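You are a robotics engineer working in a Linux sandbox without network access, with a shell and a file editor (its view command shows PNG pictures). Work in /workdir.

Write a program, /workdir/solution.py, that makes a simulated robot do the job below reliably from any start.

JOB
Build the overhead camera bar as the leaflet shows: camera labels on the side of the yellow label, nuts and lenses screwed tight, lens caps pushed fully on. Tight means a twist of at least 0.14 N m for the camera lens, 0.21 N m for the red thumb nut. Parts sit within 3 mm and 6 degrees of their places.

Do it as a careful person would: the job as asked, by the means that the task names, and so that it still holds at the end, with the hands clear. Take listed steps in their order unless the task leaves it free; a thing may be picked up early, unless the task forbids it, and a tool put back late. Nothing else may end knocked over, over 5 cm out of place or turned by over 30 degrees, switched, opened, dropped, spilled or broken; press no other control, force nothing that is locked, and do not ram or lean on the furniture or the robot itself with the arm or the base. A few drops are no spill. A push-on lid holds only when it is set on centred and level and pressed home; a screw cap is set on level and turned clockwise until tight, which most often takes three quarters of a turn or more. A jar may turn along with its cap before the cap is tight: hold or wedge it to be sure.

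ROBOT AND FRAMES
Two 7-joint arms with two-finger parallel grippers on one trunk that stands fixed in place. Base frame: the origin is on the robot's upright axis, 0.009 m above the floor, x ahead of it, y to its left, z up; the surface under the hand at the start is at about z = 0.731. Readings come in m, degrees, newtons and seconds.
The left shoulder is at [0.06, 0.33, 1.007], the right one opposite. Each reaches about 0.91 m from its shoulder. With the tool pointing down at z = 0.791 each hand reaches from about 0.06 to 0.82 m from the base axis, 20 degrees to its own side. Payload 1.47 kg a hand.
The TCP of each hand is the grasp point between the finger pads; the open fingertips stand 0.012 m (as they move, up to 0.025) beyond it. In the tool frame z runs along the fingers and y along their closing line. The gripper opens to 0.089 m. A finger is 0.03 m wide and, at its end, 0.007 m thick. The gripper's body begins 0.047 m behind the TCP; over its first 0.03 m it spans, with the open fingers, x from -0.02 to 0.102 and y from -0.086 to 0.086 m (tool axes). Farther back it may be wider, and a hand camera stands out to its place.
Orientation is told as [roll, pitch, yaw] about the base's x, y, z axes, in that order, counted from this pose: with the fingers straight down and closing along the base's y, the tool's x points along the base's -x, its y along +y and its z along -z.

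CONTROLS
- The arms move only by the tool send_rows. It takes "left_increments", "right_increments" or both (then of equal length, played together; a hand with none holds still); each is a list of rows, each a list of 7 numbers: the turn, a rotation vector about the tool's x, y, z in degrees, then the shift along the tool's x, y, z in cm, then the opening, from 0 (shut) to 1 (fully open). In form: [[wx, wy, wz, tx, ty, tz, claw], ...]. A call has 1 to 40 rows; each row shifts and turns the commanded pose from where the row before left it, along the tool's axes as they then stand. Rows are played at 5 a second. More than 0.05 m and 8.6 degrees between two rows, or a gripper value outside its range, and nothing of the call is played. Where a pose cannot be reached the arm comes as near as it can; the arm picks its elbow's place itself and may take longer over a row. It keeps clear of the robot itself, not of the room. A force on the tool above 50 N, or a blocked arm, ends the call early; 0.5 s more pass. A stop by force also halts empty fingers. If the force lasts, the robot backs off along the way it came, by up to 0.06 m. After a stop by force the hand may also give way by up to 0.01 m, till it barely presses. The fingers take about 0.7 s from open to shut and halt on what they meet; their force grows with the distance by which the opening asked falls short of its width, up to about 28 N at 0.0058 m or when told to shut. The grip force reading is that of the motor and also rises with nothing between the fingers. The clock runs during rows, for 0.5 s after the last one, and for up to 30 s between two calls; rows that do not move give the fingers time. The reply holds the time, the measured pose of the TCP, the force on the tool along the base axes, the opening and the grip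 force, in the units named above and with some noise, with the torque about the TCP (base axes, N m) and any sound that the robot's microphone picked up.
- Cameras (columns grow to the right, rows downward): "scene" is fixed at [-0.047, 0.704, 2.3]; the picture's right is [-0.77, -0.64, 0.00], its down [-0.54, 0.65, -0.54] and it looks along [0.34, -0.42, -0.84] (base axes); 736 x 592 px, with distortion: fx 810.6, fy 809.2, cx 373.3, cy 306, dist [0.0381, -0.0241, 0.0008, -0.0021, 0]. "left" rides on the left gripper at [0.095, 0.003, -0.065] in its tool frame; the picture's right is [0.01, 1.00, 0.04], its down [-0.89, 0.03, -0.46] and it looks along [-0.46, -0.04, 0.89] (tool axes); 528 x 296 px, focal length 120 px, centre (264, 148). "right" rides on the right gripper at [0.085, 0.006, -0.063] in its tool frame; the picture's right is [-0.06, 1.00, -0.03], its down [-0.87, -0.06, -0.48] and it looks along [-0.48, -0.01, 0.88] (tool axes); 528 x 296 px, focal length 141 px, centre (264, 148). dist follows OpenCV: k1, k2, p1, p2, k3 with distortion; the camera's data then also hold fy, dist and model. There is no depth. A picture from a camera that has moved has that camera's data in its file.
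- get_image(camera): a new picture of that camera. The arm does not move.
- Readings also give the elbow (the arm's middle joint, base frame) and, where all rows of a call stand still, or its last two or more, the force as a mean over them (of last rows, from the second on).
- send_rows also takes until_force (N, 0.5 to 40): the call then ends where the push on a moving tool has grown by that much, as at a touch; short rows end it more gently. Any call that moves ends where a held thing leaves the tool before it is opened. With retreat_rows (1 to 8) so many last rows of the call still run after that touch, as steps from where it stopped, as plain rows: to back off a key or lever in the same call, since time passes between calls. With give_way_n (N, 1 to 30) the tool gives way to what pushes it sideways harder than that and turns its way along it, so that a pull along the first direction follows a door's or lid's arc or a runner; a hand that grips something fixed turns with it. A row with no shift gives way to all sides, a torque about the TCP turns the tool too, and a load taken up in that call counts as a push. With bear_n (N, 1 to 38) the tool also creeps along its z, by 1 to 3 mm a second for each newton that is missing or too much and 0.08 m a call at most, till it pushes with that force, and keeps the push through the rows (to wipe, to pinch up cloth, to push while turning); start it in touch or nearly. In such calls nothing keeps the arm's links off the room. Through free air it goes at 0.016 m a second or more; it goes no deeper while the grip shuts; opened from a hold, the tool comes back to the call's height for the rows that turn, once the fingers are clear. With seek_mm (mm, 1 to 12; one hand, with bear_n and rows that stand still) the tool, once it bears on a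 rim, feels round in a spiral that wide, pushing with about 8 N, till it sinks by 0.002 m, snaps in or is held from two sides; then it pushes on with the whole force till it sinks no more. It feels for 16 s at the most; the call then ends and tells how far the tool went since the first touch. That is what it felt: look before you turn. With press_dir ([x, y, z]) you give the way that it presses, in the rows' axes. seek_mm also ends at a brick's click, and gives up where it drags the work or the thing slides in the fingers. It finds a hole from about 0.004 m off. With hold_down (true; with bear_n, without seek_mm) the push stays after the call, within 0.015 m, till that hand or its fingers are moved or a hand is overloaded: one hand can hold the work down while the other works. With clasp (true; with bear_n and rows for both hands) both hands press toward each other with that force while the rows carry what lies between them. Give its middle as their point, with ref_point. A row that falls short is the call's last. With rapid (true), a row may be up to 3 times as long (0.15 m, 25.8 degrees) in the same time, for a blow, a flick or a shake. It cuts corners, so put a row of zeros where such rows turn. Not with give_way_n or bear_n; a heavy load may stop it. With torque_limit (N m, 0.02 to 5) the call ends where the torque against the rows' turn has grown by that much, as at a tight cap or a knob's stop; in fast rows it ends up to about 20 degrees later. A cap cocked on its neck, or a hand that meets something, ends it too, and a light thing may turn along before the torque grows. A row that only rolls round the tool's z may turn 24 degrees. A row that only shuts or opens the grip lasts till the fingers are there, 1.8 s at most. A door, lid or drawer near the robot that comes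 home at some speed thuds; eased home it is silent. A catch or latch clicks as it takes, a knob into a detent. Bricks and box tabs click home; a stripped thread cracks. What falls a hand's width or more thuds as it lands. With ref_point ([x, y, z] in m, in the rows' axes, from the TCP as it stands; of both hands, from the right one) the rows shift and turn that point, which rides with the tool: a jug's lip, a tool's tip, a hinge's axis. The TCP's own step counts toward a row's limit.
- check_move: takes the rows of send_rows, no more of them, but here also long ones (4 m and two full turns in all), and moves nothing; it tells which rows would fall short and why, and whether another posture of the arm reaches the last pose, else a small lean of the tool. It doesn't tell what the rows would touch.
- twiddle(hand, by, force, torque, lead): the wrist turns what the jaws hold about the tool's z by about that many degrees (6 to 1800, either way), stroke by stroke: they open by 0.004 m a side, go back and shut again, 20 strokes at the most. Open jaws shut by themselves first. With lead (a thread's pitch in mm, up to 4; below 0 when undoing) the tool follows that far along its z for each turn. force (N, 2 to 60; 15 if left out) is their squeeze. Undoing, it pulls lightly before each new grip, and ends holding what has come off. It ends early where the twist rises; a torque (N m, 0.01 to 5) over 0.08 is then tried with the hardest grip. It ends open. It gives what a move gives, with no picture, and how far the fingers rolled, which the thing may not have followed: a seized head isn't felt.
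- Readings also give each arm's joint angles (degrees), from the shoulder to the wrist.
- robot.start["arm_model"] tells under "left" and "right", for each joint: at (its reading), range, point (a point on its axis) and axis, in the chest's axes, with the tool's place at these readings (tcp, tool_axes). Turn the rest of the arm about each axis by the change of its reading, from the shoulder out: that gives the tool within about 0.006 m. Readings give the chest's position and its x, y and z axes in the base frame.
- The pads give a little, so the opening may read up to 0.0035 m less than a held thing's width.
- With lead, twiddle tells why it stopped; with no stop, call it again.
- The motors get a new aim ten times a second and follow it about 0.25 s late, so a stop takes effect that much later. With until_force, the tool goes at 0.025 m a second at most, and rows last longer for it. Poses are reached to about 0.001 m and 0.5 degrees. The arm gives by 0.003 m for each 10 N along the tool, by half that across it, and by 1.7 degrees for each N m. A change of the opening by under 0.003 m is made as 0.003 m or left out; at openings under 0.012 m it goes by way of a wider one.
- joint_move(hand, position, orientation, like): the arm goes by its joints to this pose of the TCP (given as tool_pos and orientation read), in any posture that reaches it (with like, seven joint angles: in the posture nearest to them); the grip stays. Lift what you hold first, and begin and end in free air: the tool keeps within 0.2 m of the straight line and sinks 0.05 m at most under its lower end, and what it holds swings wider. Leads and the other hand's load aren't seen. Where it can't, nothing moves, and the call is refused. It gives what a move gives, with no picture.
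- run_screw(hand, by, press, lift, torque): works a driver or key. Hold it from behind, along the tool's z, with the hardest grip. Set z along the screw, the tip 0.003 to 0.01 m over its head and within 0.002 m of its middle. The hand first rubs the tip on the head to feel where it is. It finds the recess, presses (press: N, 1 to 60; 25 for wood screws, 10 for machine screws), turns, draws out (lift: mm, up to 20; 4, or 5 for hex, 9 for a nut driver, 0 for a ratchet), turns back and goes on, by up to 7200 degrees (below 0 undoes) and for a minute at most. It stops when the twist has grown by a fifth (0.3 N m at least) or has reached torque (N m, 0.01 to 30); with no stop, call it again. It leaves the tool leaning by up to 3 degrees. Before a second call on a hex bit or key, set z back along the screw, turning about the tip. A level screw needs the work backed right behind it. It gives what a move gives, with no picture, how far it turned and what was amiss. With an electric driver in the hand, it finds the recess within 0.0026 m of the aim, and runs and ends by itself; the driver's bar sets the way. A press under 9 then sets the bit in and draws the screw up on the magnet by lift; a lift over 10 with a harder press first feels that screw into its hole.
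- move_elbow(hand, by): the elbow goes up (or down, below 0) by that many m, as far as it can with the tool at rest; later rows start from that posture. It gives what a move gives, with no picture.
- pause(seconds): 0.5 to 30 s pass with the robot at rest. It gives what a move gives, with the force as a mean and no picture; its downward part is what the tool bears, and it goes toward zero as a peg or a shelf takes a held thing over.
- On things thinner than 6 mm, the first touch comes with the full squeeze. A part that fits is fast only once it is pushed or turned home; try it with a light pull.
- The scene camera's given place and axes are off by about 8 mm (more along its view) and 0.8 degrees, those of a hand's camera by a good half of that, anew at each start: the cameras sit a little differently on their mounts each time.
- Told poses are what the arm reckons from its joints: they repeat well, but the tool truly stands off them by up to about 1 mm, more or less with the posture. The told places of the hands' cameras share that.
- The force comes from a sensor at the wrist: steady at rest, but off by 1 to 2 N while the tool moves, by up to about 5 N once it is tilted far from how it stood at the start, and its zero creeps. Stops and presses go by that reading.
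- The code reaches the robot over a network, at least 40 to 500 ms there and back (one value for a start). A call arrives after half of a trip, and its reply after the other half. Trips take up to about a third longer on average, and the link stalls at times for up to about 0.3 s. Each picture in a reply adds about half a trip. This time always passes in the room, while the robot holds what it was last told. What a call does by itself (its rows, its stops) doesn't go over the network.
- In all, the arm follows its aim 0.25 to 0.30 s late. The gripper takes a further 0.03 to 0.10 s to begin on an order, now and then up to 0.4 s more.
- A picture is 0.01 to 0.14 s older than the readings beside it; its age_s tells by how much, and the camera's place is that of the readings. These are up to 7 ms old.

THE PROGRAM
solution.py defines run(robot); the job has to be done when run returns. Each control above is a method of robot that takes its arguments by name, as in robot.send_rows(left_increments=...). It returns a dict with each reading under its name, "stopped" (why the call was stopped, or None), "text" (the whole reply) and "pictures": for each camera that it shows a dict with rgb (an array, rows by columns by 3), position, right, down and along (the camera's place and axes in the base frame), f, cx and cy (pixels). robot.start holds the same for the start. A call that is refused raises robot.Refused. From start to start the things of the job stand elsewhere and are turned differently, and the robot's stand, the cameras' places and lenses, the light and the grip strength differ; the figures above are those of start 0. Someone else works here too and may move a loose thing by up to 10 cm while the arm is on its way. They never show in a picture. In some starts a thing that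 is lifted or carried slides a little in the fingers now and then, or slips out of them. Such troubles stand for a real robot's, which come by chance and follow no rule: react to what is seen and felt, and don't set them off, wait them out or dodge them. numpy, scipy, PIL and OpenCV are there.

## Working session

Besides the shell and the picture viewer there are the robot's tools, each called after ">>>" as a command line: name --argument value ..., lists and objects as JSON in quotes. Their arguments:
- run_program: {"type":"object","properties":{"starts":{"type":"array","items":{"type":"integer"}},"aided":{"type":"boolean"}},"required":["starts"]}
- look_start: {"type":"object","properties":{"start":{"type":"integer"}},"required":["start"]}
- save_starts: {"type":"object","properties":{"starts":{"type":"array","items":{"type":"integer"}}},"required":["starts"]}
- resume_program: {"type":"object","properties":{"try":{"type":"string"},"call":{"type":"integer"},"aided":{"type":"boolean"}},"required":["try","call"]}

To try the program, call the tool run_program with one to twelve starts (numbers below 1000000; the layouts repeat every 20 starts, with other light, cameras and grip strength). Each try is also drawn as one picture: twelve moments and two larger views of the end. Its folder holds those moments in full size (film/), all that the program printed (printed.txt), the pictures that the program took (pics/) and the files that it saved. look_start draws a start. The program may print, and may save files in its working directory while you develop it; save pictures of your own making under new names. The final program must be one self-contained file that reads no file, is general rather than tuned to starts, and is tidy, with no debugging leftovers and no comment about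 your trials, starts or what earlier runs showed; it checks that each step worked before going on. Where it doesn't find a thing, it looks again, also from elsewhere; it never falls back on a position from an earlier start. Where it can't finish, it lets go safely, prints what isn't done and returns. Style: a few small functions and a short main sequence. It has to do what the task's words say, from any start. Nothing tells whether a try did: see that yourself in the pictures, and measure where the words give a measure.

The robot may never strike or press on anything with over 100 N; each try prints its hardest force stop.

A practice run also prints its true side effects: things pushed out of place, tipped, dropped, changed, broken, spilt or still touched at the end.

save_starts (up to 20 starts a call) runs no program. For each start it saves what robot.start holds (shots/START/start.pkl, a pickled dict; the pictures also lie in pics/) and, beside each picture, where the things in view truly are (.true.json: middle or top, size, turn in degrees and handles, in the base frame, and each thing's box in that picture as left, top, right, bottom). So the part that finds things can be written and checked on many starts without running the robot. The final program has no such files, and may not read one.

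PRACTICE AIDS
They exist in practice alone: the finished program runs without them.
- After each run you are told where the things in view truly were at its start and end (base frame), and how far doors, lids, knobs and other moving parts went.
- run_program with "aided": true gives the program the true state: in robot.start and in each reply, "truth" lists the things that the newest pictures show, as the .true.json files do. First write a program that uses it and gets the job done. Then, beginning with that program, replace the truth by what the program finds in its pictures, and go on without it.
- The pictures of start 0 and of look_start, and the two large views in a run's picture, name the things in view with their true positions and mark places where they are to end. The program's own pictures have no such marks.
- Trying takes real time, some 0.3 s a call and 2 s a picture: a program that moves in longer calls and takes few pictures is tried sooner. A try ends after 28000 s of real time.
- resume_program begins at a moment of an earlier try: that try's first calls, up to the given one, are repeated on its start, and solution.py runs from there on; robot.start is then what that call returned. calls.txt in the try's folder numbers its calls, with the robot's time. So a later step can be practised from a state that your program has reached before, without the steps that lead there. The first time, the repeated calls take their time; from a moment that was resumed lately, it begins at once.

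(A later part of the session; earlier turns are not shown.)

>>> run_program --starts '[140,141,142,143,144,147,148,149,160,161,162,168]' --aided true

```text
start 140: the program ran to its end; ended at 2619 s after 874 calls; force stops 0; side effects: none; picture: runs/028_start140/film.png
truly, at the start (base frame, m): camera bar middle [0.483, -0.139, 0.767], turned -47.0 degrees; clamp plate middle [0.718, -0.028, 0.745], turned 123.0 degrees; blue camera middle [0.493, 0.353, 0.753], turned 156.0 degrees; ring light middle [0.641, -0.576, 0.738], turned 108.0 degrees; orange lens cap middle [0.747, -0.241, 0.737], turned 141.0 degrees; blue camera middle [0.708, 0.361, 0.753], turned 6.0 degrees; ring light middle [0.884, -0.375, 0.738], turned 58.0 degrees; orange lens cap middle [0.504, -0.359, 0.737], turned 88.0 degrees; blue camera middle [0.633, 0.177, 0.753], turned -108.0 degrees; ring light middle [0.61, -0.454, 0.738], turned 115.0 degrees; orange lens cap middle [0.685, -0.362, 0.737], turned -21.0 degrees; bar spacer middle [0.549, 0.187, 0.746], turned -91.0 degrees; bar spacer middle [0.524, 0.035, 0.746], turned 35.0 degrees; camera lens middle [0.601, 0.315, 0.747], turned 166.0 degrees; camera lens middle [0.76, 0.23, 0.747], turned -99.0 degrees; camera lens middle [0.595, 0.257, 0.747], turned 130.0 degrees
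truly, at the end (base frame, m): camera bar middle [0.482, -0.139, 0.767], turned -47.0 degrees; clamp plate middle [0.482, -0.139, 0.784], turned 133.0 degrees; blue camera middle [0.481, -0.139, 0.767], turned -47.0 degrees; ring light middle [0.481, -0.139, 0.793], turned 92.0 degrees; orange lens cap middle [0.481, -0.138, 0.822], turned 174.0 degrees; blue camera middle [0.567, -0.23, 0.767], turned -46.0 degrees; ring light middle [0.567, -0.23, 0.793], turned -27.0 degrees; orange lens cap middle [0.395, -0.047, 0.822], turned 133.0 degrees; blue camera middle [0.396, -0.048, 0.767], turned -46.0 degrees; ring light middle [0.396, -0.048, 0.793], turned -102.0 degrees; orange lens cap middle [0.567, -0.23, 0.822], turned -4.0 degrees; bar spacer middle [0.524, -0.185, 0.766], turned -119.0 degrees; bar spacer middle [0.439, -0.093, 0.766], turned 21.0 degrees; camera lens middle [0.567, -0.23, 0.805], turned -54.0 degrees; camera lens middle [0.481, -0.139, 0.805], turned -20.0 degrees; camera lens middle [0.396, -0.048, 0.805], turned -25.0 degrees
end clock 2618.6 real 2657 cpu 112

start 141: the program ran to its end; ended at 2654 s after 989 calls; force stops 0; side effects: none; picture: runs/028_start141/film.png
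truly, at the start (base frame, m): camera bar middle [0.463, 0.062, 0.779], turned 90.0 degrees; clamp plate middle [0.729, 0.068, 0.758], turned 94.0 degrees; blue camera middle [0.44, 0.324, 0.766], turned 168.0 degrees; ring light middle [0.648, 0.073, 0.751], turned 110.0 degrees; orange lens cap middle [0.758, -0.18, 0.75], turned 61.0 degrees; blue camera middle [0.507, 0.277, 0.766], turned -117.0 degrees; ring light middle [0.775, 0.131, 0.751], turned 94.0 degrees; orange lens cap middle [0.549, -0.268, 0.75], turned -147.0 degrees; blue camera middle [0.606, 0.134, 0.766], turned 108.0 degrees; ring light middle [0.602, -0.458, 0.751], turned -33.0 degrees; orange lens cap middle [0.654, -0.03, 0.75], turned -118.0 degrees; bar spacer middle [0.654, 0.296, 0.759], turned -53.0 degrees; bar spacer middle [0.583, 0.187, 0.759], turned -65.0 degrees; camera lens middle [0.588, 0.342, 0.76], turned 108.0 degrees; camera lens middle [0.67, 0.407, 0.76], turned -50.0 degrees; camera lens middle [0.547, 0.4, 0.76], turned -14.0 degrees
truly, at the end (base frame, m): camera bar middle [0.462, 0.062, 0.779], turned 90.0 degrees; clamp plate middle [0.462, 0.062, 0.795], turned 90.0 degrees; blue camera middle [0.462, 0.182, 0.779], turned 90.0 degrees; ring light middle [0.461, -0.058, 0.804], turned 49.0 degrees; orange lens cap middle [0.462, 0.182, 0.832], turned 18.0 degrees; blue camera middle [0.462, 0.062, 0.779], turned 90.0 degrees; ring light middle [0.462, 0.062, 0.804], turned 138.0 degrees; orange lens cap middle [0.462, 0.062, 0.832], turned -107.0 degrees; blue camera middle [0.461, -0.057, 0.779], turned 90.0 degrees; ring light middle [0.462, 0.183, 0.804], turned 73.0 degrees; orange lens cap middle [0.461, -0.057, 0.832], turned -139.0 degrees;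 camera lens middle [0.461, -0.057, 0.816], turned 6.0 degrees; camera lens middle [0.462, 0.182, 0.816], turned -41.0 degrees; camera lens middle [0.462, 0.062, 0.816], turned -66.0 degrees; red thumb nut middle [0.462, 0.002, 0.806], turned 50.0 degrees; red thumb nut middle [0.462, 0.122, 0.806], turned -159.0 degrees
the spacer has moved; trying again
stopped in row 6 (left hand): the held thing left the tool; the commanded pose is now the measured one; trying again
stopped in row 8 (left hand): the held thing left the tool; the commanded pose is now the measured one; trying again
end clock 2654.3 real 2776 cpu 171

start 142: the program ran to its end; ended at 3243 s after 1665 calls; force stops 0; side effects: none; picture: runs/028_start142/film.png
truly, at the start (base frame, m): camera bar middle [0.612, 0.075, 0.772], turned -90.0 degrees; clamp plate middle [0.691, 0.07, 0.749], turned 92.0 degrees; blue camera middle [0.764, 0.278, 0.758], turned 102.0 degrees; ring light middle [0.594, -0.154, 0.742], turned 15.0 degrees; orange lens cap middle [0.709, -0.319, 0.741], turned -43.0 degrees; blue camera middle [0.597, 0.543, 0.758], turned 84.0 degrees; ring light middle [0.449, -0.12, 0.742], turned 63.0 degrees; orange lens cap middle [0.52, -0.313, 0.741], turned 32.0 degrees; blue camera middle [0.504, 0.365, 0.758], turned -88.0 degrees; ring light middle [0.615, -0.259, 0.742], turned 146.0 degrees; orange lens cap middle [0.732, -0.175, 0.741], turned -17.0 degrees; bar spacer middle [0.684, 0.431, 0.751], turned 116.0 degrees; bar spacer middle [0.72, 0.372, 0.751], turned -72.0 degrees; camera lens middle [0.587, 0.384, 0.752], turned -64.0 degrees; camera lens middle [0.468, 0.159, 0.752], turned -141.0 degrees; camera lens middle [0.411, 0.333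, 0.752], turned 169.0 degrees
truly, at the end (base frame, m): camera bar middle [0.612, 0.075, 0.772], turned -90.0 degrees; clamp plate middle [0.612, 0.075, 0.79], turned 89.0 degrees; blue camera middle [0.613, 0.205, 0.772], turned -90.0 degrees; ring light middle [0.594, -0.154, 0.742], turned 15.0 degrees; orange lens cap middle [0.709, -0.319, 0.741], turned -43.0 degrees; blue camera middle [0.611, -0.054, 0.772], turned -90.0 degrees; ring light middle [0.449, -0.12, 0.742], turned 63.0 degrees; orange lens cap middle [0.52, -0.313, 0.741], turned 32.0 degrees; blue camera middle [0.612, 0.075, 0.772], turned -90.0 degrees; ring light middle [0.615, -0.259, 0.742], turned 146.0 degrees; orange lens cap middle [0.732, -0.175, 0.741], turned -17.0 degrees; camera lens middle [0.587, 0.384, 0.752], turned -64.0 degrees; camera lens middle [0.468, 0.159, 0.752], turned -141.0 degrees; camera lens middle [0.411, 0.333, 0.752], turned 169.0 degrees; red thumb nut middle [0.612, 0.14, 0.801], turned -146.0 degrees; red thumb nut middle [0.469, -0.219, 0.744], turned -20.0 degrees
the bar has moved; trying again
the bar has moved; trying again
the bar has moved; trying again
the nut was not where it should be; trying again
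no nut can be brought to its place; trying again
no nut can be brought to its place; trying again
no nut can be brought to its place; trying again
no nut can be brought to its place; trying again
no nut can be brought to its place; trying again
no nut can be brought to its place; trying again
no nut can be brought to its place; trying again
no nut can be brought to its place; trying again
stopped: no nut can be brought to its place
not done: nut, lens, lens, lens, ring light, ring light, ring light, cap, cap, cap
end clock 3243.3 real 2790 cpu 530

start 143: the program ran to its end; ended at 2682 s after 869 calls; force stops 0; side effects: none; picture: runs/028_start143/film.png
truly, at the start (base frame, m): camera bar middle [0.44, -0.018, 0.769], turned 49.0 degrees; clamp plate middle [0.644, 0.008, 0.75], turned -99.0 degrees; blue camera middle [0.495, 0.314, 0.756], turned 58.0 degrees; ring light middle [0.716, -0.402, 0.741], turned 136.0 degrees; orange lens cap middle [0.41, -0.278, 0.741], turned -5.0 degrees; blue camera middle [0.729, 0.408, 0.756], turned -36.0 degrees; ring light middle [0.53, -0.273, 0.741], turned 73.0 degrees; orange lens cap middle [0.637, -0.479, 0.741], turned 171.0 degrees; blue camera middle [0.587, 0.299, 0.756], turned -141.0 degrees; ring light middle [0.433, -0.168, 0.741], turned 158.0 degrees; orange lens cap middle [0.512, -0.187, 0.741], turned -75.0 degrees; bar spacer middle [0.771, 0.283, 0.749], turned -38.0 degrees; bar spacer middle [0.582, 0.18, 0.749], turned 64.0 degrees; camera lens middle [0.378, 0.331, 0.75], turned -69.0 degrees; camera lens middle [0.479, 0.426, 0.75], turned -54.0 degrees; camera lens middle [0.583, 0.224, 0.75], turned -147.0 degrees
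truly, at the end (base frame, m): camera bar middle [0.44, -0.018, 0.769], turned 50.0 degrees; clamp plate middle [0.44, -0.018, 0.785], turned -130.0 degrees; blue camera middle [0.362, -0.109, 0.769], turned 50.0 degrees; ring light middle [0.518, 0.073, 0.794], turned -173.0 degrees; orange lens cap middle [0.439, -0.017, 0.822], turned 14.0 degrees; blue camera middle [0.517, 0.073, 0.769], turned 50.0 degrees; ring light middle [0.44, -0.018, 0.794], turned 128.0 degrees; orange lens cap middle [0.517, 0.073, 0.822], turned -134.0 degrees; blue camera middle [0.44, -0.018, 0.769], turned 50.0 degrees; ring light middle [0.362, -0.109, 0.794], turned 81.0 degrees; orange lens cap middle [0.362, -0.109, 0.822], turned -80.0 degrees; bar spacer middle [0.479, 0.028, 0.768], turned 19.0 degrees; bar spacer middle [0.402, -0.063, 0.768], turned 98.0 degrees; camera lens middle [0.44, -0.018, 0.806], turned -128.0 degrees; camera lens middle [0.517, 0.073, 0.806], turned 18.0 degrees; camera lens middle [0.362, -0.109, 0.806], turned 12.0 degrees
the plate has moved; trying again
stopped in row 7 (left hand): the held thing left the tool; the commanded pose is now the measured one; trying again
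end clock 2681.2 real 2887 cpu 150

start 144: the program ran to its end; ended at 2444 s after 894 calls; force stops 0; side effects: none; picture: runs/028_start144/film.png
truly, at the start (base frame, m): camera bar middle [0.56, 0.039, 0.785], turned -82.0 degrees; clamp plate middle [0.659, 0.014, 0.764], turned 87.0 degrees; blue camera middle [0.74, 0.08, 0.771], turned -85.0 degrees; ring light middle [0.482, -0.088, 0.756], turned 145.0 degrees; orange lens cap middle [0.464, -0.376, 0.755], turned 130.0 degrees; blue camera middle [0.64, 0.252, 0.771], turned -65.0 degrees; ring light middle [0.534, -0.287, 0.756], turned -32.0 degrees; orange lens cap middle [0.568, -0.403, 0.755], turned 12.0 degrees; blue camera middle [0.516, 0.326, 0.771], turned -36.0 degrees; ring light middle [0.605, -0.264, 0.756], turned -135.0 degrees; orange lens cap middle [0.424, -0.197, 0.755], turned -59.0 degrees; bar spacer middle [0.701, 0.389, 0.764], turned 159.0 degrees; bar spacer middle [0.774, -0.015, 0.764], turned -123.0 degrees; camera lens middle [0.446, 0.132, 0.765], turned 150.0 degrees; camera lens middle [0.83, 0.361, 0.765], turned 91.0 degrees; camera lens middle [0.54, 0.466, 0.765], turned 64.0 degrees
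truly, at the end (base frame, m): camera bar middle [0.56, 0.04, 0.785], turned -82.0 degrees; clamp plate middle [0.56, 0.041, 0.802], turned 98.0 degrees; blue camera middle [0.56, 0.04, 0.785], turned -82.0 degrees; ring light middle [0.544, 0.164, 0.811], turned 91.0 degrees; orange lens cap middle [0.559, 0.04, 0.841], turned 171.0 degrees; blue camera middle [0.543, 0.164, 0.785], turned -82.0 degrees; ring light middle [0.577, -0.085, 0.811], turned 58.0 degrees; orange lens cap middle [0.577, -0.084, 0.841], turned 48.0 degrees; blue camera middle [0.577, -0.084, 0.785], turned -82.0 degrees; ring light middle [0.56, 0.04, 0.811], turned -33.0 degrees; orange lens cap middle [0.542, 0.164, 0.841], turned -25.0 degrees; camera lens middle [0.543, 0.164, 0.823], turned -91.0 degrees; camera lens middle [0.56, 0.04, 0.823], turned -91.0 degrees; camera lens middle [0.577, -0.084, 0.823], turned 69.0 degrees; red thumb nut middle [0.551, 0.102, 0.813], turned -46.0 degrees; red thumb nut middle [0.569, -0.022, 0.813], turned 105.0 degrees
end clock 2443.9 real 2535 cpu 116

start 147: the program ran to its end; ended at 2838 s after 1131 calls; force stops 0; side effects: none; picture: runs/028_start147/film.png
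truly, at the start (base frame, m): camera bar middle [0.624, -0.288, 0.768], turned -102.0 degrees; clamp plate middle [0.704, -0.271, 0.749], turned 78.0 degrees; blue camera middle [0.745, -0.031, 0.755], turned 176.0 degrees; ring light middle [0.447, -0.422, 0.741], turned 75.0 degrees; orange lens cap middle [0.553, -0.482, 0.74], turned 17.0 degrees; blue camera middle [0.704, 0.146, 0.755], turned 88.0 degrees; ring light middle [0.479, -0.694, 0.741], turned 146.0 degrees; orange lens cap middle [0.587, -0.732, 0.74], turned -99.0 degrees; blue camera middle [0.757, 0.078, 0.755], turned -101.0 degrees; ring light middle [0.786, -0.306, 0.741], turned -163.0 degrees; orange lens cap middle [0.75, -0.426, 0.74], turned 73.0 degrees; bar spacer middle [0.822, -0.18, 0.748], turned -175.0 degrees; bar spacer middle [0.628, 0.185, 0.748], turned 166.0 degrees; camera lens middle [0.642, -0.008, 0.749], turned 78.0 degrees; camera lens middle [0.513, 0.117, 0.749], turned -177.0 degrees; camera lens middle [0.513, -0.078, 0.749], turned 158.0 degrees
truly, at the end (base frame, m): camera bar middle [0.623, -0.289, 0.768], turned -102.0 degrees; clamp plate middle [0.623, -0.289, 0.783], turned 78.0 degrees; blue camera middle [0.647, -0.174, 0.768], turned -102.0 degrees; ring light middle [0.623, -0.288, 0.792], turned 172.0 degrees; orange lens cap middle [0.622, -0.288, 0.82], turned -12.0 degrees; blue camera middle [0.599, -0.404, 0.768], turned -102.0 degrees; ring light middle [0.598, -0.403, 0.792], turned -98.0 degrees; orange lens cap middle [0.598, -0.404, 0.82], turned -78.0 degrees; blue camera middle [0.623, -0.288, 0.768], turned -102.0 degrees; ring light middle [0.648, -0.174, 0.792], turned -8.0 degrees; orange lens cap middle [0.647, -0.174, 0.82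], turned 38.0 degrees; bar spacer middle [0.635, -0.232, 0.767], turned -154.0 degrees; bar spacer middle [0.611, -0.346, 0.767], turned 106.0 degrees; camera lens middle [0.623, -0.288, 0.804], turned -110.0 degrees; camera lens middle [0.599, -0.404, 0.804], turned 34.0 degrees; camera lens middle [0.647, -0.174, 0.804], turned -78.0 degrees
stopped in row 9 (right hand): the held thing left the tool; the commanded pose is now the measured one; trying again
no camera can be brought to its place; trying again
stopped in row 12 (right hand): the held thing left the tool; the commanded pose is now the measured one; trying again
end clock 2837.8 real 2817 cpu 204

start 148: the program ran to its end; ended at 2735 s after 900 calls; force stops 0; side effects: none; picture: runs/028_start148/film.png
truly, at the start (base frame, m): camera bar middle [0.585, -0.169, 0.784], turned -113.0 degrees; clamp plate middle [0.683, -0.232, 0.761], turned -103.0 degrees; blue camera middle [0.759, -0.008, 0.77], turned 153.0 degrees; ring light middle [0.761, -0.514, 0.754], turned -63.0 degrees; orange lens cap middle [0.746, -0.372, 0.753], turned -100.0 degrees; blue camera middle [0.486, -0.071, 0.77], turned -97.0 degrees; ring light middle [0.39, -0.411, 0.754], turned -17.0 degrees; orange lens cap middle [0.558, -0.651, 0.753], turned 15.0 degrees; blue camera middle [0.696, 0.268, 0.77], turned -46.0 degrees; ring light middle [0.629, -0.523, 0.754], turned 128.0 degrees; orange lens cap middle [0.68, -0.587, 0.753], turned 160.0 degrees; bar spacer middle [0.611, 0.251, 0.762], turned -135.0 degrees; bar spacer middle [0.741, 0.062, 0.762], turned -24.0 degrees; camera lens middle [0.684, 0.09, 0.763], turned 169.0 degrees; camera lens middle [0.421, 0.19, 0.763],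 turned -29.0 degrees; camera lens middle [0.746, 0.148, 0.763], turned 43.0 degrees
truly, at the end (base frame, m): camera bar middle [0.585, -0.169, 0.784], turned -112.0 degrees; clamp plate middle [0.585, -0.169, 0.802], turned -112.0 degrees; blue camera middle [0.636, -0.045, 0.785], turned -112.0 degrees; ring light middle [0.534, -0.293, 0.813], turned -62.0 degrees; orange lens cap middle [0.636, -0.046, 0.844], turned -29.0 degrees; blue camera middle [0.585, -0.169, 0.785], turned -111.0 degrees; ring light middle [0.636, -0.046, 0.813], turned 59.0 degrees; orange lens cap middle [0.533, -0.293, 0.844], turned 48.0 degrees; blue camera middle [0.534, -0.293, 0.785], turned -112.0 degrees; ring light middle [0.585, -0.169, 0.813], turned -150.0 degrees; orange lens cap middle [0.584, -0.169, 0.844], turned -155.0 degrees; camera lens middle [0.636, -0.045, 0.826], turned 133.0 degrees; camera lens middle [0.534, -0.293, 0.826], turned 41.0 degrees; camera lens middle [0.585, -0.169, 0.826], turned 125.0 degrees; red thumb nut middle [0.559, -0.231, 0.814], turned 36.0 degrees; red thumb nut middle [0.61, -0.107, 0.814], turned -146.0 degrees
end clock 2734.8 real 2752 cpu 118

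start 149: the program ran to its end; ended at 2914 s after 1070 calls; force stops 0; side effects: none; picture: runs/028_start149/film.png
truly, at the start (base frame, m): camera bar middle [0.633, -0.123, 0.778], turned -86.0 degrees; clamp plate middle [0.786, -0.112, 0.758], turned 80.0 degrees; blue camera middle [0.495, -0.062, 0.765], turned 35.0 degrees; ring light middle [0.513, -0.293, 0.751], turned 17.0 degrees; orange lens cap middle [0.491, -0.152, 0.75], turned -70.0 degrees; blue camera middle [0.607, 0.161, 0.765], turned -41.0 degrees; ring light middle [0.569, -0.342, 0.751], turned -173.0 degrees; orange lens cap middle [0.493, -0.353, 0.75], turned -76.0 degrees; blue camera middle [0.808, 0.257, 0.765], turned 29.0 degrees; ring light middle [0.563, -0.633, 0.751], turned 3.0 degrees; orange lens cap middle [0.753, -0.47, 0.75], turned 27.0 degrees; bar spacer middle [0.536, 0.091, 0.758], turned -115.0 degrees; bar spacer middle [0.721, 0.031, 0.758], turned 133.0 degrees; camera lens middle [0.673, 0.359, 0.759], turned -68.0 degrees; camera lens middle [0.539, 0.176, 0.759], turned 135.0 degrees; camera lens middle [0.691, 0.145, 0.759], turned 41.0 degrees
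truly, at the end (base frame, m): camera bar middle [0.633, -0.123, 0.778], turned -86.0 degrees; clamp plate middle [0.633, -0.123, 0.794], turned 94.0 degrees; blue camera middle [0.624, -0.003, 0.779], turned -86.0 degrees; ring light middle [0.625, -0.003, 0.804], turned -170.0 degrees; orange lens cap middle [0.624, -0.003, 0.832], turned -64.0 degrees; blue camera middle [0.632, -0.123, 0.779], turned -86.0 degrees; ring light middle [0.632, -0.123, 0.804], turned -73.0 degrees; orange lens cap middle [0.632, -0.123, 0.832], turned -58.0 degrees; blue camera middle [0.64, -0.242, 0.779], turned -86.0 degrees; ring light middle [0.641, -0.242, 0.804], turned 125.0 degrees; orange lens cap middle [0.64, -0.243, 0.832], turned 172.0 degrees; bar spacer middle [0.636, -0.182, 0.778], turned -144.0 degrees; camera lens middle [0.64, -0.243, 0.815], turned -170.0 degrees; camera lens middle [0.632, -0.123, 0.815], turned -154.0 degrees; camera lens middle [0.624, -0.003, 0.815], turned -118.0 degrees; red thumb nut middle [0.637, -0.183, 0.805], turned -97.0 degrees
stopped in row 5 (left hand): the held thing left the tool; the commanded pose is now the measured one; trying again
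the camera has moved; trying again
stopped in row 5 (right hand): the held thing left the tool; the commanded pose is now the measured one; trying again
stopped in row 7 (right hand): the held thing left the tool; the commanded pose is now the measured one; trying again
end clock 2914.1 real 2874 cpu 198

start 160: the program ran to its end; ended at 3061 s after 1008 calls; force stops 0; side effects: none; picture: runs/028_start160/film.png
truly, at the start (base frame, m): camera bar middle [0.483, -0.139, 0.767], turned -47.0 degrees; clamp plate middle [0.718, -0.028, 0.745], turned 123.0 degrees; blue camera middle [0.493, 0.353, 0.753], turned 156.0 degrees; ring light middle [0.641, -0.576, 0.738], turned 108.0 degrees; orange lens cap middle [0.747, -0.241, 0.737], turned 141.0 degrees; blue camera middle [0.708, 0.361, 0.753], turned 6.0 degrees; ring light middle [0.884, -0.375, 0.738], turned 58.0 degrees; orange lens cap middle [0.504, -0.359, 0.737], turned 88.0 degrees; blue camera middle [0.633, 0.177, 0.753], turned -108.0 degrees; ring light middle [0.61, -0.454, 0.738], turned 115.0 degrees; orange lens cap middle [0.685, -0.362, 0.737], turned -21.0 degrees; bar spacer middle [0.549, 0.187, 0.746], turned -91.0 degrees; bar spacer middle [0.524, 0.035, 0.746], turned 35.0 degrees; camera lens middle [0.601, 0.315, 0.747], turned 166.0 degrees; camera lens middle [0.76, 0.23, 0.747], turned -99.0 degrees; camera lens middle [0.595, 0.257, 0.747], turned 130.0 degrees
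truly, at the end (base frame, m): camera bar middle [0.482, -0.138, 0.767], turned -46.0 degrees; clamp plate middle [0.482, -0.139, 0.784], turned 134.0 degrees; blue camera middle [0.482, -0.138, 0.767], turned -47.0 degrees; ring light middle [0.482, -0.138, 0.793], turned 90.0 degrees; orange lens cap middle [0.481, -0.138, 0.822], turned 163.0 degrees; blue camera middle [0.568, -0.229, 0.767], turned -46.0 degrees; ring light middle [0.568, -0.229, 0.793], turned -26.0 degrees; orange lens cap middle [0.395, -0.048, 0.822], turned 122.0 degrees; blue camera middle [0.395, -0.048, 0.767], turned -46.0 degrees; ring light middle [0.395, -0.048, 0.793], turned -102.0 degrees; orange lens cap middle [0.567, -0.229, 0.822], turned -4.0 degrees; bar spacer middle [0.525, -0.184, 0.766], turned -118.0 degrees; camera lens middle [0.568, -0.229, 0.805], turned -30.0 degrees; camera lens middle [0.482, -0.138, 0.805], turned -16.0 degrees; camera lens middle [0.395, -0.048, 0.805], turned 19.0 degrees; red thumb nut middle [0.525, -0.184, 0.795], turned 131.0 degrees
stopped in row 9 (left hand): the held thing left the tool; the commanded pose is now the measured one; trying again
the camera has moved; trying again
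stopped in row 5 (left hand): the held thing left the tool; the commanded pose is now the measured one; trying again
end clock 3060.9 real 2955 cpu 147

start 161: the program ran to its end; ended at 2217 s after 879 calls; force stops 0; side effects: none; picture: runs/028_start161/film.png
truly, at the start (base frame, m): camera bar middle [0.463, 0.062, 0.779], turned 90.0 degrees; clamp plate middle [0.729, 0.068, 0.758], turned 94.0 degrees; blue camera middle [0.44, 0.324, 0.766], turned 168.0 degrees; ring light middle [0.648, 0.073, 0.751], turned 110.0 degrees; orange lens cap middle [0.758, -0.18, 0.75], turned 61.0 degrees; blue camera middle [0.507, 0.277, 0.766], turned -117.0 degrees; ring light middle [0.775, 0.131, 0.751], turned 94.0 degrees; orange lens cap middle [0.549, -0.268, 0.75], turned -147.0 degrees; blue camera middle [0.606, 0.134, 0.766], turned 108.0 degrees; ring light middle [0.602, -0.458, 0.751], turned -33.0 degrees; orange lens cap middle [0.654, -0.03, 0.75], turned -118.0 degrees; bar spacer middle [0.654, 0.296, 0.759], turned -53.0 degrees; bar spacer middle [0.583, 0.187, 0.759], turned -65.0 degrees; camera lens middle [0.588, 0.342, 0.76], turned 108.0 degrees; camera lens middle [0.67, 0.407, 0.76], turned -50.0 degrees; camera lens middle [0.547, 0.4, 0.76], turned -14.0 degrees
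truly, at the end (base frame, m): camera bar middle [0.462, 0.063, 0.779], turned 90.0 degrees; clamp plate middle [0.462, 0.062, 0.795], turned 90.0 degrees; blue camera middle [0.462, 0.183, 0.779], turned 91.0 degrees; ring light middle [0.461, -0.057, 0.804], turned 53.0 degrees; orange lens cap middle [0.462, 0.182, 0.832], turned 160.0 degrees; blue camera middle [0.462, 0.063, 0.779], turned 90.0 degrees; ring light middle [0.462, 0.063, 0.804], turned -22.0 degrees; orange lens cap middle [0.461, 0.063, 0.832], turned -99.0 degrees; blue camera middle [0.461, -0.057, 0.779], turned 90.0 degrees; ring light middle [0.462, 0.183, 0.804], turned 64.0 degrees; orange lens cap middle [0.461, -0.057, 0.832], turned -127.0 degrees; camera lens middle [0.461, -0.057, 0.816], turned -59.0 degrees; camera lens middle [0.462, 0.183, 0.816], turned -40.0 degrees; camera lens middle [0.462, 0.063, 0.816], turned -36.0 degrees; red thumb nut middle [0.462, 0.003, 0.806], turned 47.0 degrees; red thumb nut middle [0.462, 0.123, 0.806], turned -160.0 degrees
the ring light has moved; trying again
end clock 2216.7 real 2379 cpu 124

start 162: the program ran to its end; ended at 2539 s after 894 calls; force stops 0; side effects: none; picture: runs/028_start162/film.png
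truly, at the start (base frame, m): camera bar middle [0.612, 0.075, 0.772], turned -90.0 degrees; clamp plate middle [0.691, 0.07, 0.749], turned 92.0 degrees; blue camera middle [0.764, 0.278, 0.758], turned 102.0 degrees; ring light middle [0.594, -0.154, 0.742], turned 15.0 degrees; orange lens cap middle [0.709, -0.319, 0.741], turned -43.0 degrees; blue camera middle [0.597, 0.543, 0.758], turned 84.0 degrees; ring light middle [0.449, -0.12, 0.742], turned 63.0 degrees; orange lens cap middle [0.52, -0.313, 0.741], turned 32.0 degrees; blue camera middle [0.504, 0.365, 0.758], turned -88.0 degrees; ring light middle [0.615, -0.259, 0.742], turned 146.0 degrees; orange lens cap middle [0.732, -0.175, 0.741], turned -17.0 degrees; bar spacer middle [0.684, 0.431, 0.751], turned 116.0 degrees; bar spacer middle [0.72, 0.372, 0.751], turned -72.0 degrees; camera lens middle [0.587, 0.384, 0.752], turned -64.0 degrees; camera lens middle [0.468, 0.159, 0.752], turned -141.0 degrees; camera lens middle [0.411, 0.333, 0.752], turned 169.0 degrees
truly, at the end (base frame, m): camera bar middle [0.612, 0.075, 0.772], turned -90.0 degrees; clamp plate middle [0.612, 0.075, 0.79], turned 90.0 degrees; blue camera middle [0.612, 0.205, 0.772], turned -90.0 degrees; ring light middle [0.613, 0.205, 0.8], turned -23.0 degrees; orange lens cap middle [0.611, -0.054, 0.83], turned -19.0 degrees; blue camera middle [0.611, -0.054, 0.772], turned -90.0 degrees; ring light middle [0.612, 0.075, 0.8], turned 23.0 degrees; orange lens cap middle [0.611, 0.075, 0.83], turned 71.0 degrees; blue camera middle [0.612, 0.075, 0.772], turned -90.0 degrees; ring light middle [0.611, -0.055, 0.8], turned -132.0 degrees; orange lens cap middle [0.612, 0.205, 0.83], turned 39.0 degrees;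 bar spacer middle [0.611, 0.01, 0.771], turned 76.0 degrees; camera lens middle [0.612, 0.075, 0.812], turned 79.0 degrees; camera lens middle [0.612, 0.205, 0.812], turned 23.0 degrees; camera lens middle [0.611, -0.054, 0.812], turned 81.0 degrees; red thumb nut middle [0.612, 0.14, 0.801], turned 21.0 degrees
the camera has moved; trying again
end clock 2539.1 real 2633 cpu 154

start 168: the program ran to its end; ended at 2617 s after 998 calls; force stops 0; side effects: none; picture: runs/028_start168/film.png
truly, at the start (base frame, m): camera bar middle [0.585, -0.169, 0.784], turned -113.0 degrees; clamp plate middle [0.683, -0.232, 0.761], turned -103.0 degrees; blue camera middle [0.759, -0.008, 0.77], turned 153.0 degrees; ring light middle [0.761, -0.514, 0.754], turned -63.0 degrees; orange lens cap middle [0.746, -0.372, 0.753], turned -100.0 degrees; blue camera middle [0.486, -0.071, 0.77], turned -97.0 degrees; ring light middle [0.39, -0.411, 0.754], turned -17.0 degrees; orange lens cap middle [0.558, -0.651, 0.753], turned 15.0 degrees; blue camera middle [0.696, 0.268, 0.77], turned -46.0 degrees; ring light middle [0.629, -0.523, 0.754], turned 128.0 degrees; orange lens cap middle [0.68, -0.587, 0.753], turned 160.0 degrees; bar spacer middle [0.611, 0.251, 0.762], turned -135.0 degrees; bar spacer middle [0.741, 0.062, 0.762], turned -24.0 degrees; camera lens middle [0.684, 0.09, 0.763], turned 169.0 degrees; camera lens middle [0.421, 0.19, 0.763], turned -29.0 degrees; camera lens middle [0.746, 0.148, 0.763], turned 43.0 degrees
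truly, at the end (base frame, m): camera bar middle [0.585, -0.17, 0.784], turned -113.0 degrees; clamp plate middle [0.585, -0.17, 0.802], turned -113.0 degrees; blue camera middle [0.636, -0.046, 0.785], turned -112.0 degrees; ring light middle [0.533, -0.293, 0.813], turned -64.0 degrees; orange lens cap middle [0.636, -0.046, 0.844], turned -23.0 degrees; blue camera middle [0.585, -0.17, 0.785], turned -112.0 degrees; ring light middle [0.637, -0.047, 0.813], turned 62.0 degrees; orange lens cap middle [0.533, -0.294, 0.844], turned 54.0 degrees; blue camera middle [0.533, -0.293, 0.785], turned -113.0 degrees; ring light middle [0.585, -0.17, 0.813], turned -150.0 degrees; orange lens cap middle [0.584, -0.17, 0.844], turned -164.0 degrees; camera lens middle [0.636, -0.046, 0.826], turned 125.0 degrees; camera lens middle [0.533, -0.293, 0.826], turned 6.0 degrees; camera lens middle [0.585, -0.17, 0.826], turned 116.0 degrees; red thumb nut middle [0.56, -0.231, 0.814], turned 27.0 degrees; red thumb nut middle [0.611, -0.108, 0.814], turned -163.0 degrees
stopped in row 5 (right hand): the held thing left the tool; the commanded pose is now the measured one; trying again
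stopped in row 5 (right hand): the held thing left the tool; the commanded pose is now the measured one; trying again
end clock 2616.9 real 2789 cpu 173
```

```bash
cd /workdir && grep -n "DONE plate" runs/028_start142/log.txt; awk '/DONE spacer 62/{f=1} f' runs/028_start142/log.txt | cut -c1-190 | head -110
```

```text
129:1048.5 c516 p183 DONE plate 0
 578.9 c289 p101 DONE spacer 62.5
 588.0 c295 p104 inspect plate [690.6  70.1 748.9] up1 h91 sc0.56 err [-0.4  0.1 -0.1] yaw -1 tilt 0
 615.8 c301 p105  approach [ 0.2 -0.3 -0.1] sc0.50
 620.6 c303 p105  picked right lean -25 0 w 47.7/47.4 [-0.4 -0.7  0.1] J [ 25.5  64.8   2.3  54.3  26.3  52.9 100.4]
 620.6 c304 p106   hold [ 5.  -0.3 19.6] sc0.44 err [-0.3  2.1 -0.4] yaw -0 tilt 0
 627.9 c309 p108   hold [ 4.8 -0.3 19.3] sc0.36 err [-0.4  2.2  0.8] yaw -0 tilt 0
 627.9 c309 p108 TROUBLE in put_in_seat the bar has moved
 653.5 c321 p111 inspect bar [612.   75.6 772.2] up1 h-90 sc0.44 err [-0.   0.6  0.3] yaw -0 tilt 0
 669.8 c328 p114 inspect plate [690.7  71.3 748.9] up1 h92 sc0.62 err [-0.3  0.3 -0.1] yaw -0 tilt 0
 684.1 c331 p115  approach [ 0.3 -0.4 -0.1] sc0.51
 689.0 c333 p115  picked right lean -25 0 w 47.7/47.4 [-0.3 -0.8  0.2] J [ 23.4  65.3   6.8  53.7  21.1  52.6 102.2]
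 689.0 c334 p116   hold [ 6.9 -0.4 18.4] sc0.47 err [0.5 0.3 0.1] yaw -0 tilt 0
 696.1 c339 p118   hold [ 6.8 -0.4 18.3] sc0.33 err [0.5 0.9 0.5] yaw 0 tilt 0
 696.1 c339 p118 TROUBLE in put_in_seat the bar has moved
 721.4 c351 p121 inspect bar [612.1  75.7 772.2] up1 h-90 sc0.44 err [0.1 0.7 0.3] yaw -0 tilt 0
 737.2 c358 p124 inspect plate [690.6  70.7 748.9] up1 h92 sc0.63 err [-0.4  0.7 -0.1] yaw -0 tilt 0
 751.0 c361 p125  approach [ 0.  -0.5 -0. ] sc0.58
 756.1 c363 p125  picked right lean -25 0 w 47.7/47.4 [-0.1 -0.4  0.3] J [ 23.5  65.    6.5  54.1  21.3  52.3 102.3]
 756.1 c364 p126   hold [ 6.9 -0.5 19.5] sc0.47 err [ 0.8  0.2 -0.1] yaw -0 tilt 0
 763.4 c369 p128   hold [ 6.8 -0.5 19.3] sc0.34 err [0.9 0.8 0.3] yaw 0 tilt 0
 767.7 c372 p129   hold [ 6.8 -0.5 19.3] sc0.32 err [0.3 0.6 0.4] yaw 0 tilt 0
 767.7 c372 p129 TROUBLE in put_in_seat the bar has moved
 904.0 c463 p169 survey table 735.3 scale 1.0306 11 
      bar [611.8  75.8 772.2] up1 h-90 sc0.40 
      plate [691.1  71.9 748.9] up1 h92 sc0.45 
      cap [ 732.1 -175.3  741.5] up1 h55 sc0.60 
      cap [ 708.7 -318.8  741.5] up1 h71 sc0.59 
      cap [ 520.1 -313.2  741.5] up1 h42 sc0.58 
      nut [765.4 112.2 744.1] up1 h-1 sc0.20 
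      lens [467.7 160.2 752. ] up0 h39 sc0.46 
      lens [410.8 333.6 752. ] up0 h-12 sc0.46 
      lens [586.3 385.3 752. ] up0 h117 sc0.44 
      ring light [ 449.1 -119.9  742.6] up1 h74 sc0.74 
      ring light [ 614.9 -258.5  742.6] up1 h7 sc0.70 
      ring light [ 594.  -153.6  742.6] up1 h87 sc0.68 
      leaflet [901.2  21.3 887.7] up0 h179 sc0.27
 948.2 c470 p172 inspect bar [612.   75.1 772.2] up1 h-90 sc0.39 err [0.  0.1 0.3] yaw -0 tilt 0
 963.5 c477 p175 inspect plate [690.9  71.7 748.9] up1 h92 sc0.55 err [-0.1  0.7 -0.1] yaw -0 tilt 0
 986.5 c482 p176  approach [0.1 0.3 0.1] sc0.50
 991.3 c484 p176  picked right lean 45 0 w 47.7/47.4 [-0.6 -1.3  0.7] J [  7.4  65.6  27.   65.2  28.5  42.  -94.9]
 991.3 c485 p177   hold [-9.8 -0.2 18.2] sc0.41 err [-0.2  1.1 -0. ] yaw -0 tilt 0
 998.9 c491 p179   hold [-9.6 -0.2 18. ] sc0.45 err [-0.2  0.9  0.7] yaw -0 tilt 0
1003.2 c494 p180   hold [-9.5 -0.2 18. ] sc0.43 err [0.1 0.5 0.6] yaw 0 tilt 0
1006.2 c496 p180   bar bar [610.   75.6 772.2] up1 h-91 sc0.40 err [-2.   0.6  0.3] yaw -1 tilt 0 lag [ 0.1 -0.1 -0.4] [-0.8 -1.  -1.2]
1013.8 c498 p180   wiggled at 19.8 [ 0.2 -0.5 -0.6]
1021.4 c501 p180   wiggled at 16.2 [-0.6 -0.7 -1.3]
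1028.9 c504 p180   wiggled at 13.6 [ 0.4 -1.7 -0.9]
1034.3 c507 p180   in 2.5 [ 0.2 -1.4 -1.9]
1048.5 c516 p183 inspect plate [611.7  75.9 789.4] up1 h89 sc0.46 err [-0.3  0.9 -0.6] yaw 0 tilt 0
1048.5 c516 p183 DONE plate 0
1195.8 c606 p226 survey table 735.3 scale 1.0306 10 
      bar [612.1  75.6 772.2] up1 h-91 sc0.35 
      cap [ 520.3 -313.1  741.5] up1 h48 sc0.60 
      cap [ 732.  -175.2  741.5] up1 h39 sc0.58 
      cap [ 708.6 -318.8  741.5] up1 h76 sc0.56 
      nut [765.1 112.  744.1] up1 h2 sc0.19 
      lens [586.4 385.1 752. ] up0 h117 sc0.45 
      lens [410.6 333.3 752. ] up0 h-13 sc0.43 
      lens [467.7 160.1 752. ] up0 h39 sc0.43 
      ring light [ 614.8 -258.5  742.6] up1 h36 sc0.73 
      ring light [ 449.  -119.9  742.6] up1 h53 sc0.71 
      ring light [ 593.9 -153.7  742.6] up1 h84 sc0.67 
      leaflet [901.2  21.3 887.7] up0 h179 sc0.27
1195.8 c606 p226 TROUBLE in inspect the nut was not where it should be
1230.3 c612 p229 inspect bar [611.9  75.3 772.2] up1 h-91 sc0.34 err [-0.1  0.3  0.3] yaw -1 tilt 0
1245.5 c618 p232 inspect nut [765.3 112.4 744.1] up1 h-8 sc0.23 err [-0.7  0.4  0.1] yaw 0 tilt 0
1255.5 c621 p233  approach [0.5 0.3 0.1] sc0.36
1259.8 c623 p233  picked left lean 15 0 w 28.0/27.8 [-0.7 -0.9  0.7] J [ 14.7  57.1   2.5  67.8   2.4  40.6 -15.9]
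1284.9 c635 p236 inspect nut [445.    3.1 744.1] up1 h37 sc0.28 err [0.  0.1 0.1] yaw 0 tilt 0
1289.8 c638 p237  approach [ 0.3 -0.2 -0. ] sc0.35
1294.5 c640 p237  picked left lean 0 0 w 27.5/27.7 [-0.9 -1.   0.8] J [ 52.5  25.4 -12.2 120.    8.9  35.6 -10.9]
1294.5 c641 p238   hold [-2.  -0.2 24. ] sc0.28 err [-1.2  1.9 -0. ] yaw 0 tilt 1
1300.2 c644 p239   hold [-2.  -0.2 25. ] sc0.25 
1304.2 c647 p240   hold [-2.  -0.2 24.9] sc0.31 
1307.4 c649 p240   bar bar [611.9  75.4 772.2] up1 h-91 sc0.34 err [-0.1  0.4  0.3] yaw -1 tilt 0 lag [-0.  -0.8  1.4] [-0.7 -1.1  0.6]
1315.3 c651 p240   wiggled at 8.3 [-1.3 -0.3  0.5]
1320.3 c654 p240   in -0.8 [-1.5 -0.4  0.4]
1334.5 c663 p243 inspect nut [612.4 140.  806.7] up1 h44 sc0.37 
1339.1 c666 p244  approach [-0.1 -0.2 -0. ] sc0.32
1405.2 c668 p244   ! twiddle None  1090.0 [612.4 139.8 827. ] [-0.8, -1.4, 0.6] 0.0419
1472.0 c669 p244   ! twiddle the twist at the wrist rose to the torque asked for  849.0 [612.  139.4 825.1] [-1.1, -1.5, 0.4] 0.0424
1477.2 c671 p244 DONE nut -62.5
1598.7 c756 p284 survey table 735.3 scale 1.0306 9 
      bar [612.1  76.1 772.4] up1 h-91 sc0.34 
      cap [ 520.3 -313.2  741.5] up1 h35 sc0.62 
      cap [ 708.5 -318.7  741.5] up1 h40 sc0.59 
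      cap [ 732.  -175.3  741.5] up1 h55 sc0.58 
      lens [467.8 160.1 752. ] up0 h39 sc0.48 
      lens [586.3 385.3 752. ] up0 h117 sc0.45 
      lens [410.9 333.8 752. ] up0 h-12 sc0.44 
      ring light [ 614.7 -258.4  742.6] up1 h38 sc0.71 
      ring light [ 449.1 -119.9  742.6] up1 h52 sc0.68 
      ring light [ 593.8 -153.6  742.6] up1 h84 sc0.66 
      leaflet [901.2  21.3 887.7] up0 h179 sc0.27
1598.7 c756 p284 TROUBLE in place no nut can be brought to its place
1635.1 c763 p287 inspect bar [612.1  75.6 772.4] up1 h-91 sc0.36 err [0.1 0.6 0.3] yaw -1 tilt 0
1761.1 c848 p327 survey table 735.3 scale 1.0306 9 
      bar [611.9  75.8 772.4] up1 h-91 sc0.34 
      cap [ 732.1 -175.1  741.5] up1 h55 sc0.59 
      cap [ 708.8 -318.7  741.5] up1 h47 sc0.59 
      cap [ 520.2 -313.1  741.5] up1 h53 sc0.58 
      lens [467.8 160.3 752. ] up0 h39 sc0.47 
      lens [410.8 333.5 752. ] up0 h-12 sc0.46 
      lens [586.2 385.5 752. ] up0 h117 sc0.44 
      ring light [ 449.1 -119.9  742.6] up1 h74 sc0.74 
      ring light [ 614.9 -258.5  742.6] up1 h5 sc0.70 
      ring light [ 593.9 -153.4  742.6] up1 h76 sc0.69 
      leaflet [901.2  21.3 887.7] up0 h179 sc0.27
1761.1 c848 p327 TROUBLE in place no nut can be brought to its place
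1799.0 c855 p330 inspect bar [611.8  75.4 772.4] up1 h-91 sc0.32 err [-0.2  0.4  0.3] yaw -1 tilt 0
```

```bash
cd /workdir && head -24 runs/028_start142/log.txt | cut -c1-150; cat dev/show.py; cat dev/off.py; python3 dev/show.py 028_start142 107 108 180 230 231 232
```

```text
 131.4 c90 p44 seen 740.0
 160.7 c96 p44 touched 735.3
 160.7 c96 p44 survey table 735.3 scale 1.0306 16 
      bar [611.7  75.4 772.2] up1 h-90 sc0.41 
      plate [690.8  70.1 748.9] up1 h92 sc0.47 
      camera [503.3 364.7 758. ] up1 h-89 sc0.35 
      camera [763.3 278.9 758. ] up1 h101 sc0.31 
      camera [596.1 543.4 758. ] up1 h84 sc0.31 
      cap [ 520.2 -313.1  741.5] up1 h37 sc0.61 
      cap [ 708.5 -318.8  741.5] up1 h40 sc0.60 
      cap [ 732.  -175.2  741.5] up1 h50 sc0.58 
      nut [765.3 112.5 744.1] up1 h-6 sc0.22 
      lens [586.2 385.2 752. ] up0 h117 sc0.47 
      lens [467.7 160.1 752. ] up0 h39 sc0.47 
      lens [410.7 333.5 752. ] up0 h-12 sc0.45 
      ring light [ 449.  -119.9  742.6] up1 h64 sc0.72 
      ring light [ 614.7 -258.5  742.6] up1 h36 sc0.71 
      ring light [ 594.  -153.6  742.6] up1 h82 sc0.67 
      spacer [683.5 431.3 750.8] up1 h36 sc0.39 
      spacer [719.5 373.1 750.8] up1 h41 sc0.32 
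      leaflet [901.2  21.3 887.7] up0 h179 sc0.27
 201.3 c102 p47 inspect bar [611.8  74.9 772.2] up1 h-90 sc0.46 err [-0.2 -0.1  0.3] yaw -0 tilt 0
 222.9 c111 p50 inspect camera [763.4 278.6 758. ] up1 h102 sc0.33 err [-0.6  0.6  0. ] yaw 0 tilt 0
 229.4 c114 p51  approach [-0.2  0.1 -0.1] sc0.31
exec(open('/workdir/dev/off.py').read())
ims=[]; R={}
for a in sys.argv[1:]:
    if 'start' in a: r=Rec(a); continue
    v=r.view(int(a)); b=v.bench; ims.append(overlay(v,[t for t in b.things if 'stand' not in t.kind and 'rest' not in t.kind]+([held(v)] if v.arm.held else []),1.3))
sheet(ims,2)
# offline helpers: exec src and load recorded views
import glob,pickle,types,sys,time,os
for f in sorted(glob.glob('/workdir/src/[a-y]_*.py')): exec(compile(open(f).read(),f,'exec'))
np.set_printoptions(precision=4,suppress=True,linewidth=200)
NAMES={'camera bar':'bar','clamp plate':'plate','blue camera':'camera','ring light':'ring light','orange lens cap':'cap','bar spacer':'spacer','camera lens':'lens','red thumb nut':'nut'}
def load(run):
    raw=pickle.load(open(f'/workdir/runs/{run}/views.pkl','rb')); arms={}; views=[]
    for v in raw:
        if v['cam'] not in arms:
            a=Arm.__new__(Arm); a.name=v['cam']; a.side=1 if a.name=='left' else -1; a.shoulder=np.array([.06,.33*a.side,1.007]); a.mount=v['mount']; a.mount_error=np.eye(4); a.calibrated=False; a.held=None; a.white=np.ones(3)*180; arms[a.name]=a
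        w=View(arms[v['cam']],v,v['opening']); w.tag=v['tag']; w.raw=v; views.append(w)
    return [arms[k] for k in sorted(arms)],views
def truth_things(views):
    T={}
    for v in views:
        for t in v.raw['truth']: T[t['name'],tuple(t['centre'])]=t
    s=[t['size'][0]/.35 for t in T.values() if t['name']=='camera bar'][0]; out=[]
    for t in T.values():
        if t['name'] not in NAMES: continue
        k=NAMES[t['name']]; P=shift(*t['centre'])@turn(z=t['yaw'])
        if t['tilt']==90: P=P@turn(y=-90)
        out.append(Thing(k,P@shift(z=-t['size'][2]/2),s))
    z0=np.mean([t.pose[2,3] for t in out if t.kind not in('lens','plate')])
    for t in out:
        if t.kind not in('lens','plate'): t.pose[2,3]=z0
    return out
def crop(view,thing,others=(),size=300,zoom=None,draw=True,centre=None,span=None):
    pts,px,nr=view.edges(thing,others)
    if len(px)<3: return np.zeros((size,size,3),np.uint8)
    c=(px.min(0)+px.max(0))/2 if centre is None else view.project(centre); r=span or (px.max(0)-px.min(0)).max()/2+6
    k=size/2/r; M=np.array([[k,0,size/2-k*c[0]],[0,k,size/2-k*c[1]]])
    im=cv2.warpAffine(np.ascontiguousarray(view.raw['rgb'][:,:,::-1]),M,(size,size),flags=cv2.INTER_CUBIC)
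    im=(255*(im/255.)**.7).astype(np.uint8)
    if draw:
        for p in px@M[:,:2].T+M[:,2]: cv2.circle(im,tuple(np.round(p*16).astype(int)),14,(0,255,0),-1,cv2.LINE_AA,4)
    return im
def sheet(ims,n=5,name='/workdir/tmp/m.png'):
    ims=list(ims)
    while len(ims)%n: ims.append(ims[0]*0)
    cv2.imwrite(name,np.vstack([np.hstack(ims[i:i+n]) for i in range(0,len(ims),n)]))
def err6(P): return np.r_[P[:3,3]*1000,turn_between(np.eye(4),P)]
def calibrated(n):
    arms,views=load(f'010_start{n}' if n<20 else f'021_start{n}'); views=[v for v in views if n<20 or v.tag=='early']; errs,ts=pickle.load(open(f'/workdir/tmp/cal{n}.pkl','rb'))
    for a,e in zip(arms,errs): a.mount_error=e; a.calibrated=True
    return arms,views,[Thing(*t) for t in ts]
def regress(sets,maxd=.22):
    from collections import defaultdict
    G=defaultdict(list)
    for views,things in sets:
        for v in views:
            for t in things:
                if norm(t.pose[:3,3]-v.pose[:3,3])>maxd+(.1 if t.kind in('bar','plate') else 0): continue
                m=v.match(t,things)
                if not m: continue
                push=m.slopes()[0][:,:3]@t.frame[:3,:3]; miss=m.misses()
                for k,s in enumerate(SHAPES[t.kind]):
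                    q=m.points-s.centre; b=np.abs(q[:,:2])-s.half[:2]+s.corner
                    on=np.abs(norm(np.maximum(b,0),axis=1)-s.corner)<1e-4
                    n=unit(np.maximum(b,0)*np.sign(q[:,:2]))
                    for name,sel in (('top',np.abs(q[:,2]-s.half[2])<1e-6),('bot',np.abs(q[:,2]+s.half[2])<1e-6),('side',np.abs(q[:,2])<s.half[2]-1e-6)):
                        i=on&sel
                        G[t.kind,tuple(np.round(np.r_[2*s.half[:2],s.centre[2]-s.half[2],s.centre[2]+s.half[2]]*1000,1).tolist()),name].append(np.c_[(push[i,:2]*n[i]).sum(1)/2000,push[i,2]/1000,miss[i],m.weights[i]])
    for key,r in G.items():
        r=np.vstack(r)
        if len(r)<150: continue
        x=np.zeros(2)
        for _ in range(20):
            w=r[:,3]/(1+((r[:,2]-r[:,:2]@x)/.7)**2)**2; x=np.linalg.solve(r[:,:2].T*w@r[:,:2]+np.eye(2),r[:,:2].T*w@r[:,2])
        print(key,len(r),'dD %.2f dz %.2f mad %.2f w %.2f'%(*x,np.median(np.abs(r[:,2]-r[:,:2]@x)),r[:,3].mean()))
exec(open('/workdir/src/z_main.py').read())
def unpack(p):
    t=Thing(*p[:3])
    if p[3]: t.shape=Shape(*[Solid(*s) for s in p[3]])
    return t
class Rec:
    def __init__(s,run):
        s.dir=glob.glob(f'/workdir/runs/{run}')[0]; s.raw={}
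        with open(s.dir+'/views.pkl','rb') as f:
            while f.peek(1): v=pickle.load(f); s.raw[v['n']]=v
        s.files=sorted([f for f in glob.glob(s.dir+'/pics/*.png') if not os.path.basename(f).startswith('000')],key=lambda f:int(os.path.basename(f).split('_')[0]))
        s.files=s.files[len(s.files)-len(s.raw):]; s.first=min(s.raw)
    def bench(s,n):
        st=s.raw[n]['state']; b=Bench.__new__(Bench); b.arms=[]
        for name,d in st['arms'].items():
            a=Arm.__new__(Arm); a.name=name; a.side=1 if name=='left' else -1; a.shoulder=np.array([.06,.33*a.side,1.007]); a.__dict__.update(d); a.held=d['held'] and unpack(d['held']); b.arms.append(a)
        b.table,b.scale,b.free_spots=st['table'],st['scale'],list(st['spots']); b.bar=st['bar'] and unpack(st['bar']); b.loose=[unpack(p) for p in st['loose']]; b.fixtures=[unpack(p) for p in st['fixtures']]
        b.open_seats=SEATS[len(SEATS)-st['seats']:]; b.parked={a for a in b.arms if a.name in st['parked']}
        return b
    def view(s,n,b=None):
        b=b or s.bench(n); v=dict(s.raw[n]); v['rgb']=cv2.imread(s.files[n-s.first])[:,:,::-1]
        w=View(b.arms[v['cam']=='right'],v,v['opening']); w.raw=v; w.bench=b; w.n=n; return w
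def overlay(v,things,k=1.4):
    im=cv2.resize(np.ascontiguousarray(v.raw['rgb'][:,:,::-1]),None,fx=k,fy=k,interpolation=cv2.INTER_CUBIC)
    for t in things:
        for p in (v.edges(t,things)[1]+.5)*k-.5: cv2.circle(im,tuple(np.round(p*16).astype(int)),10,(0,255,0),-1,cv2.LINE_AA,4)
    cv2.putText(im,str(v.n),(5,20),0,.6,(0,0,255),2); return im
def held(v): return v.arm.held.moved(v.tool@v.arm.held.pose)
```

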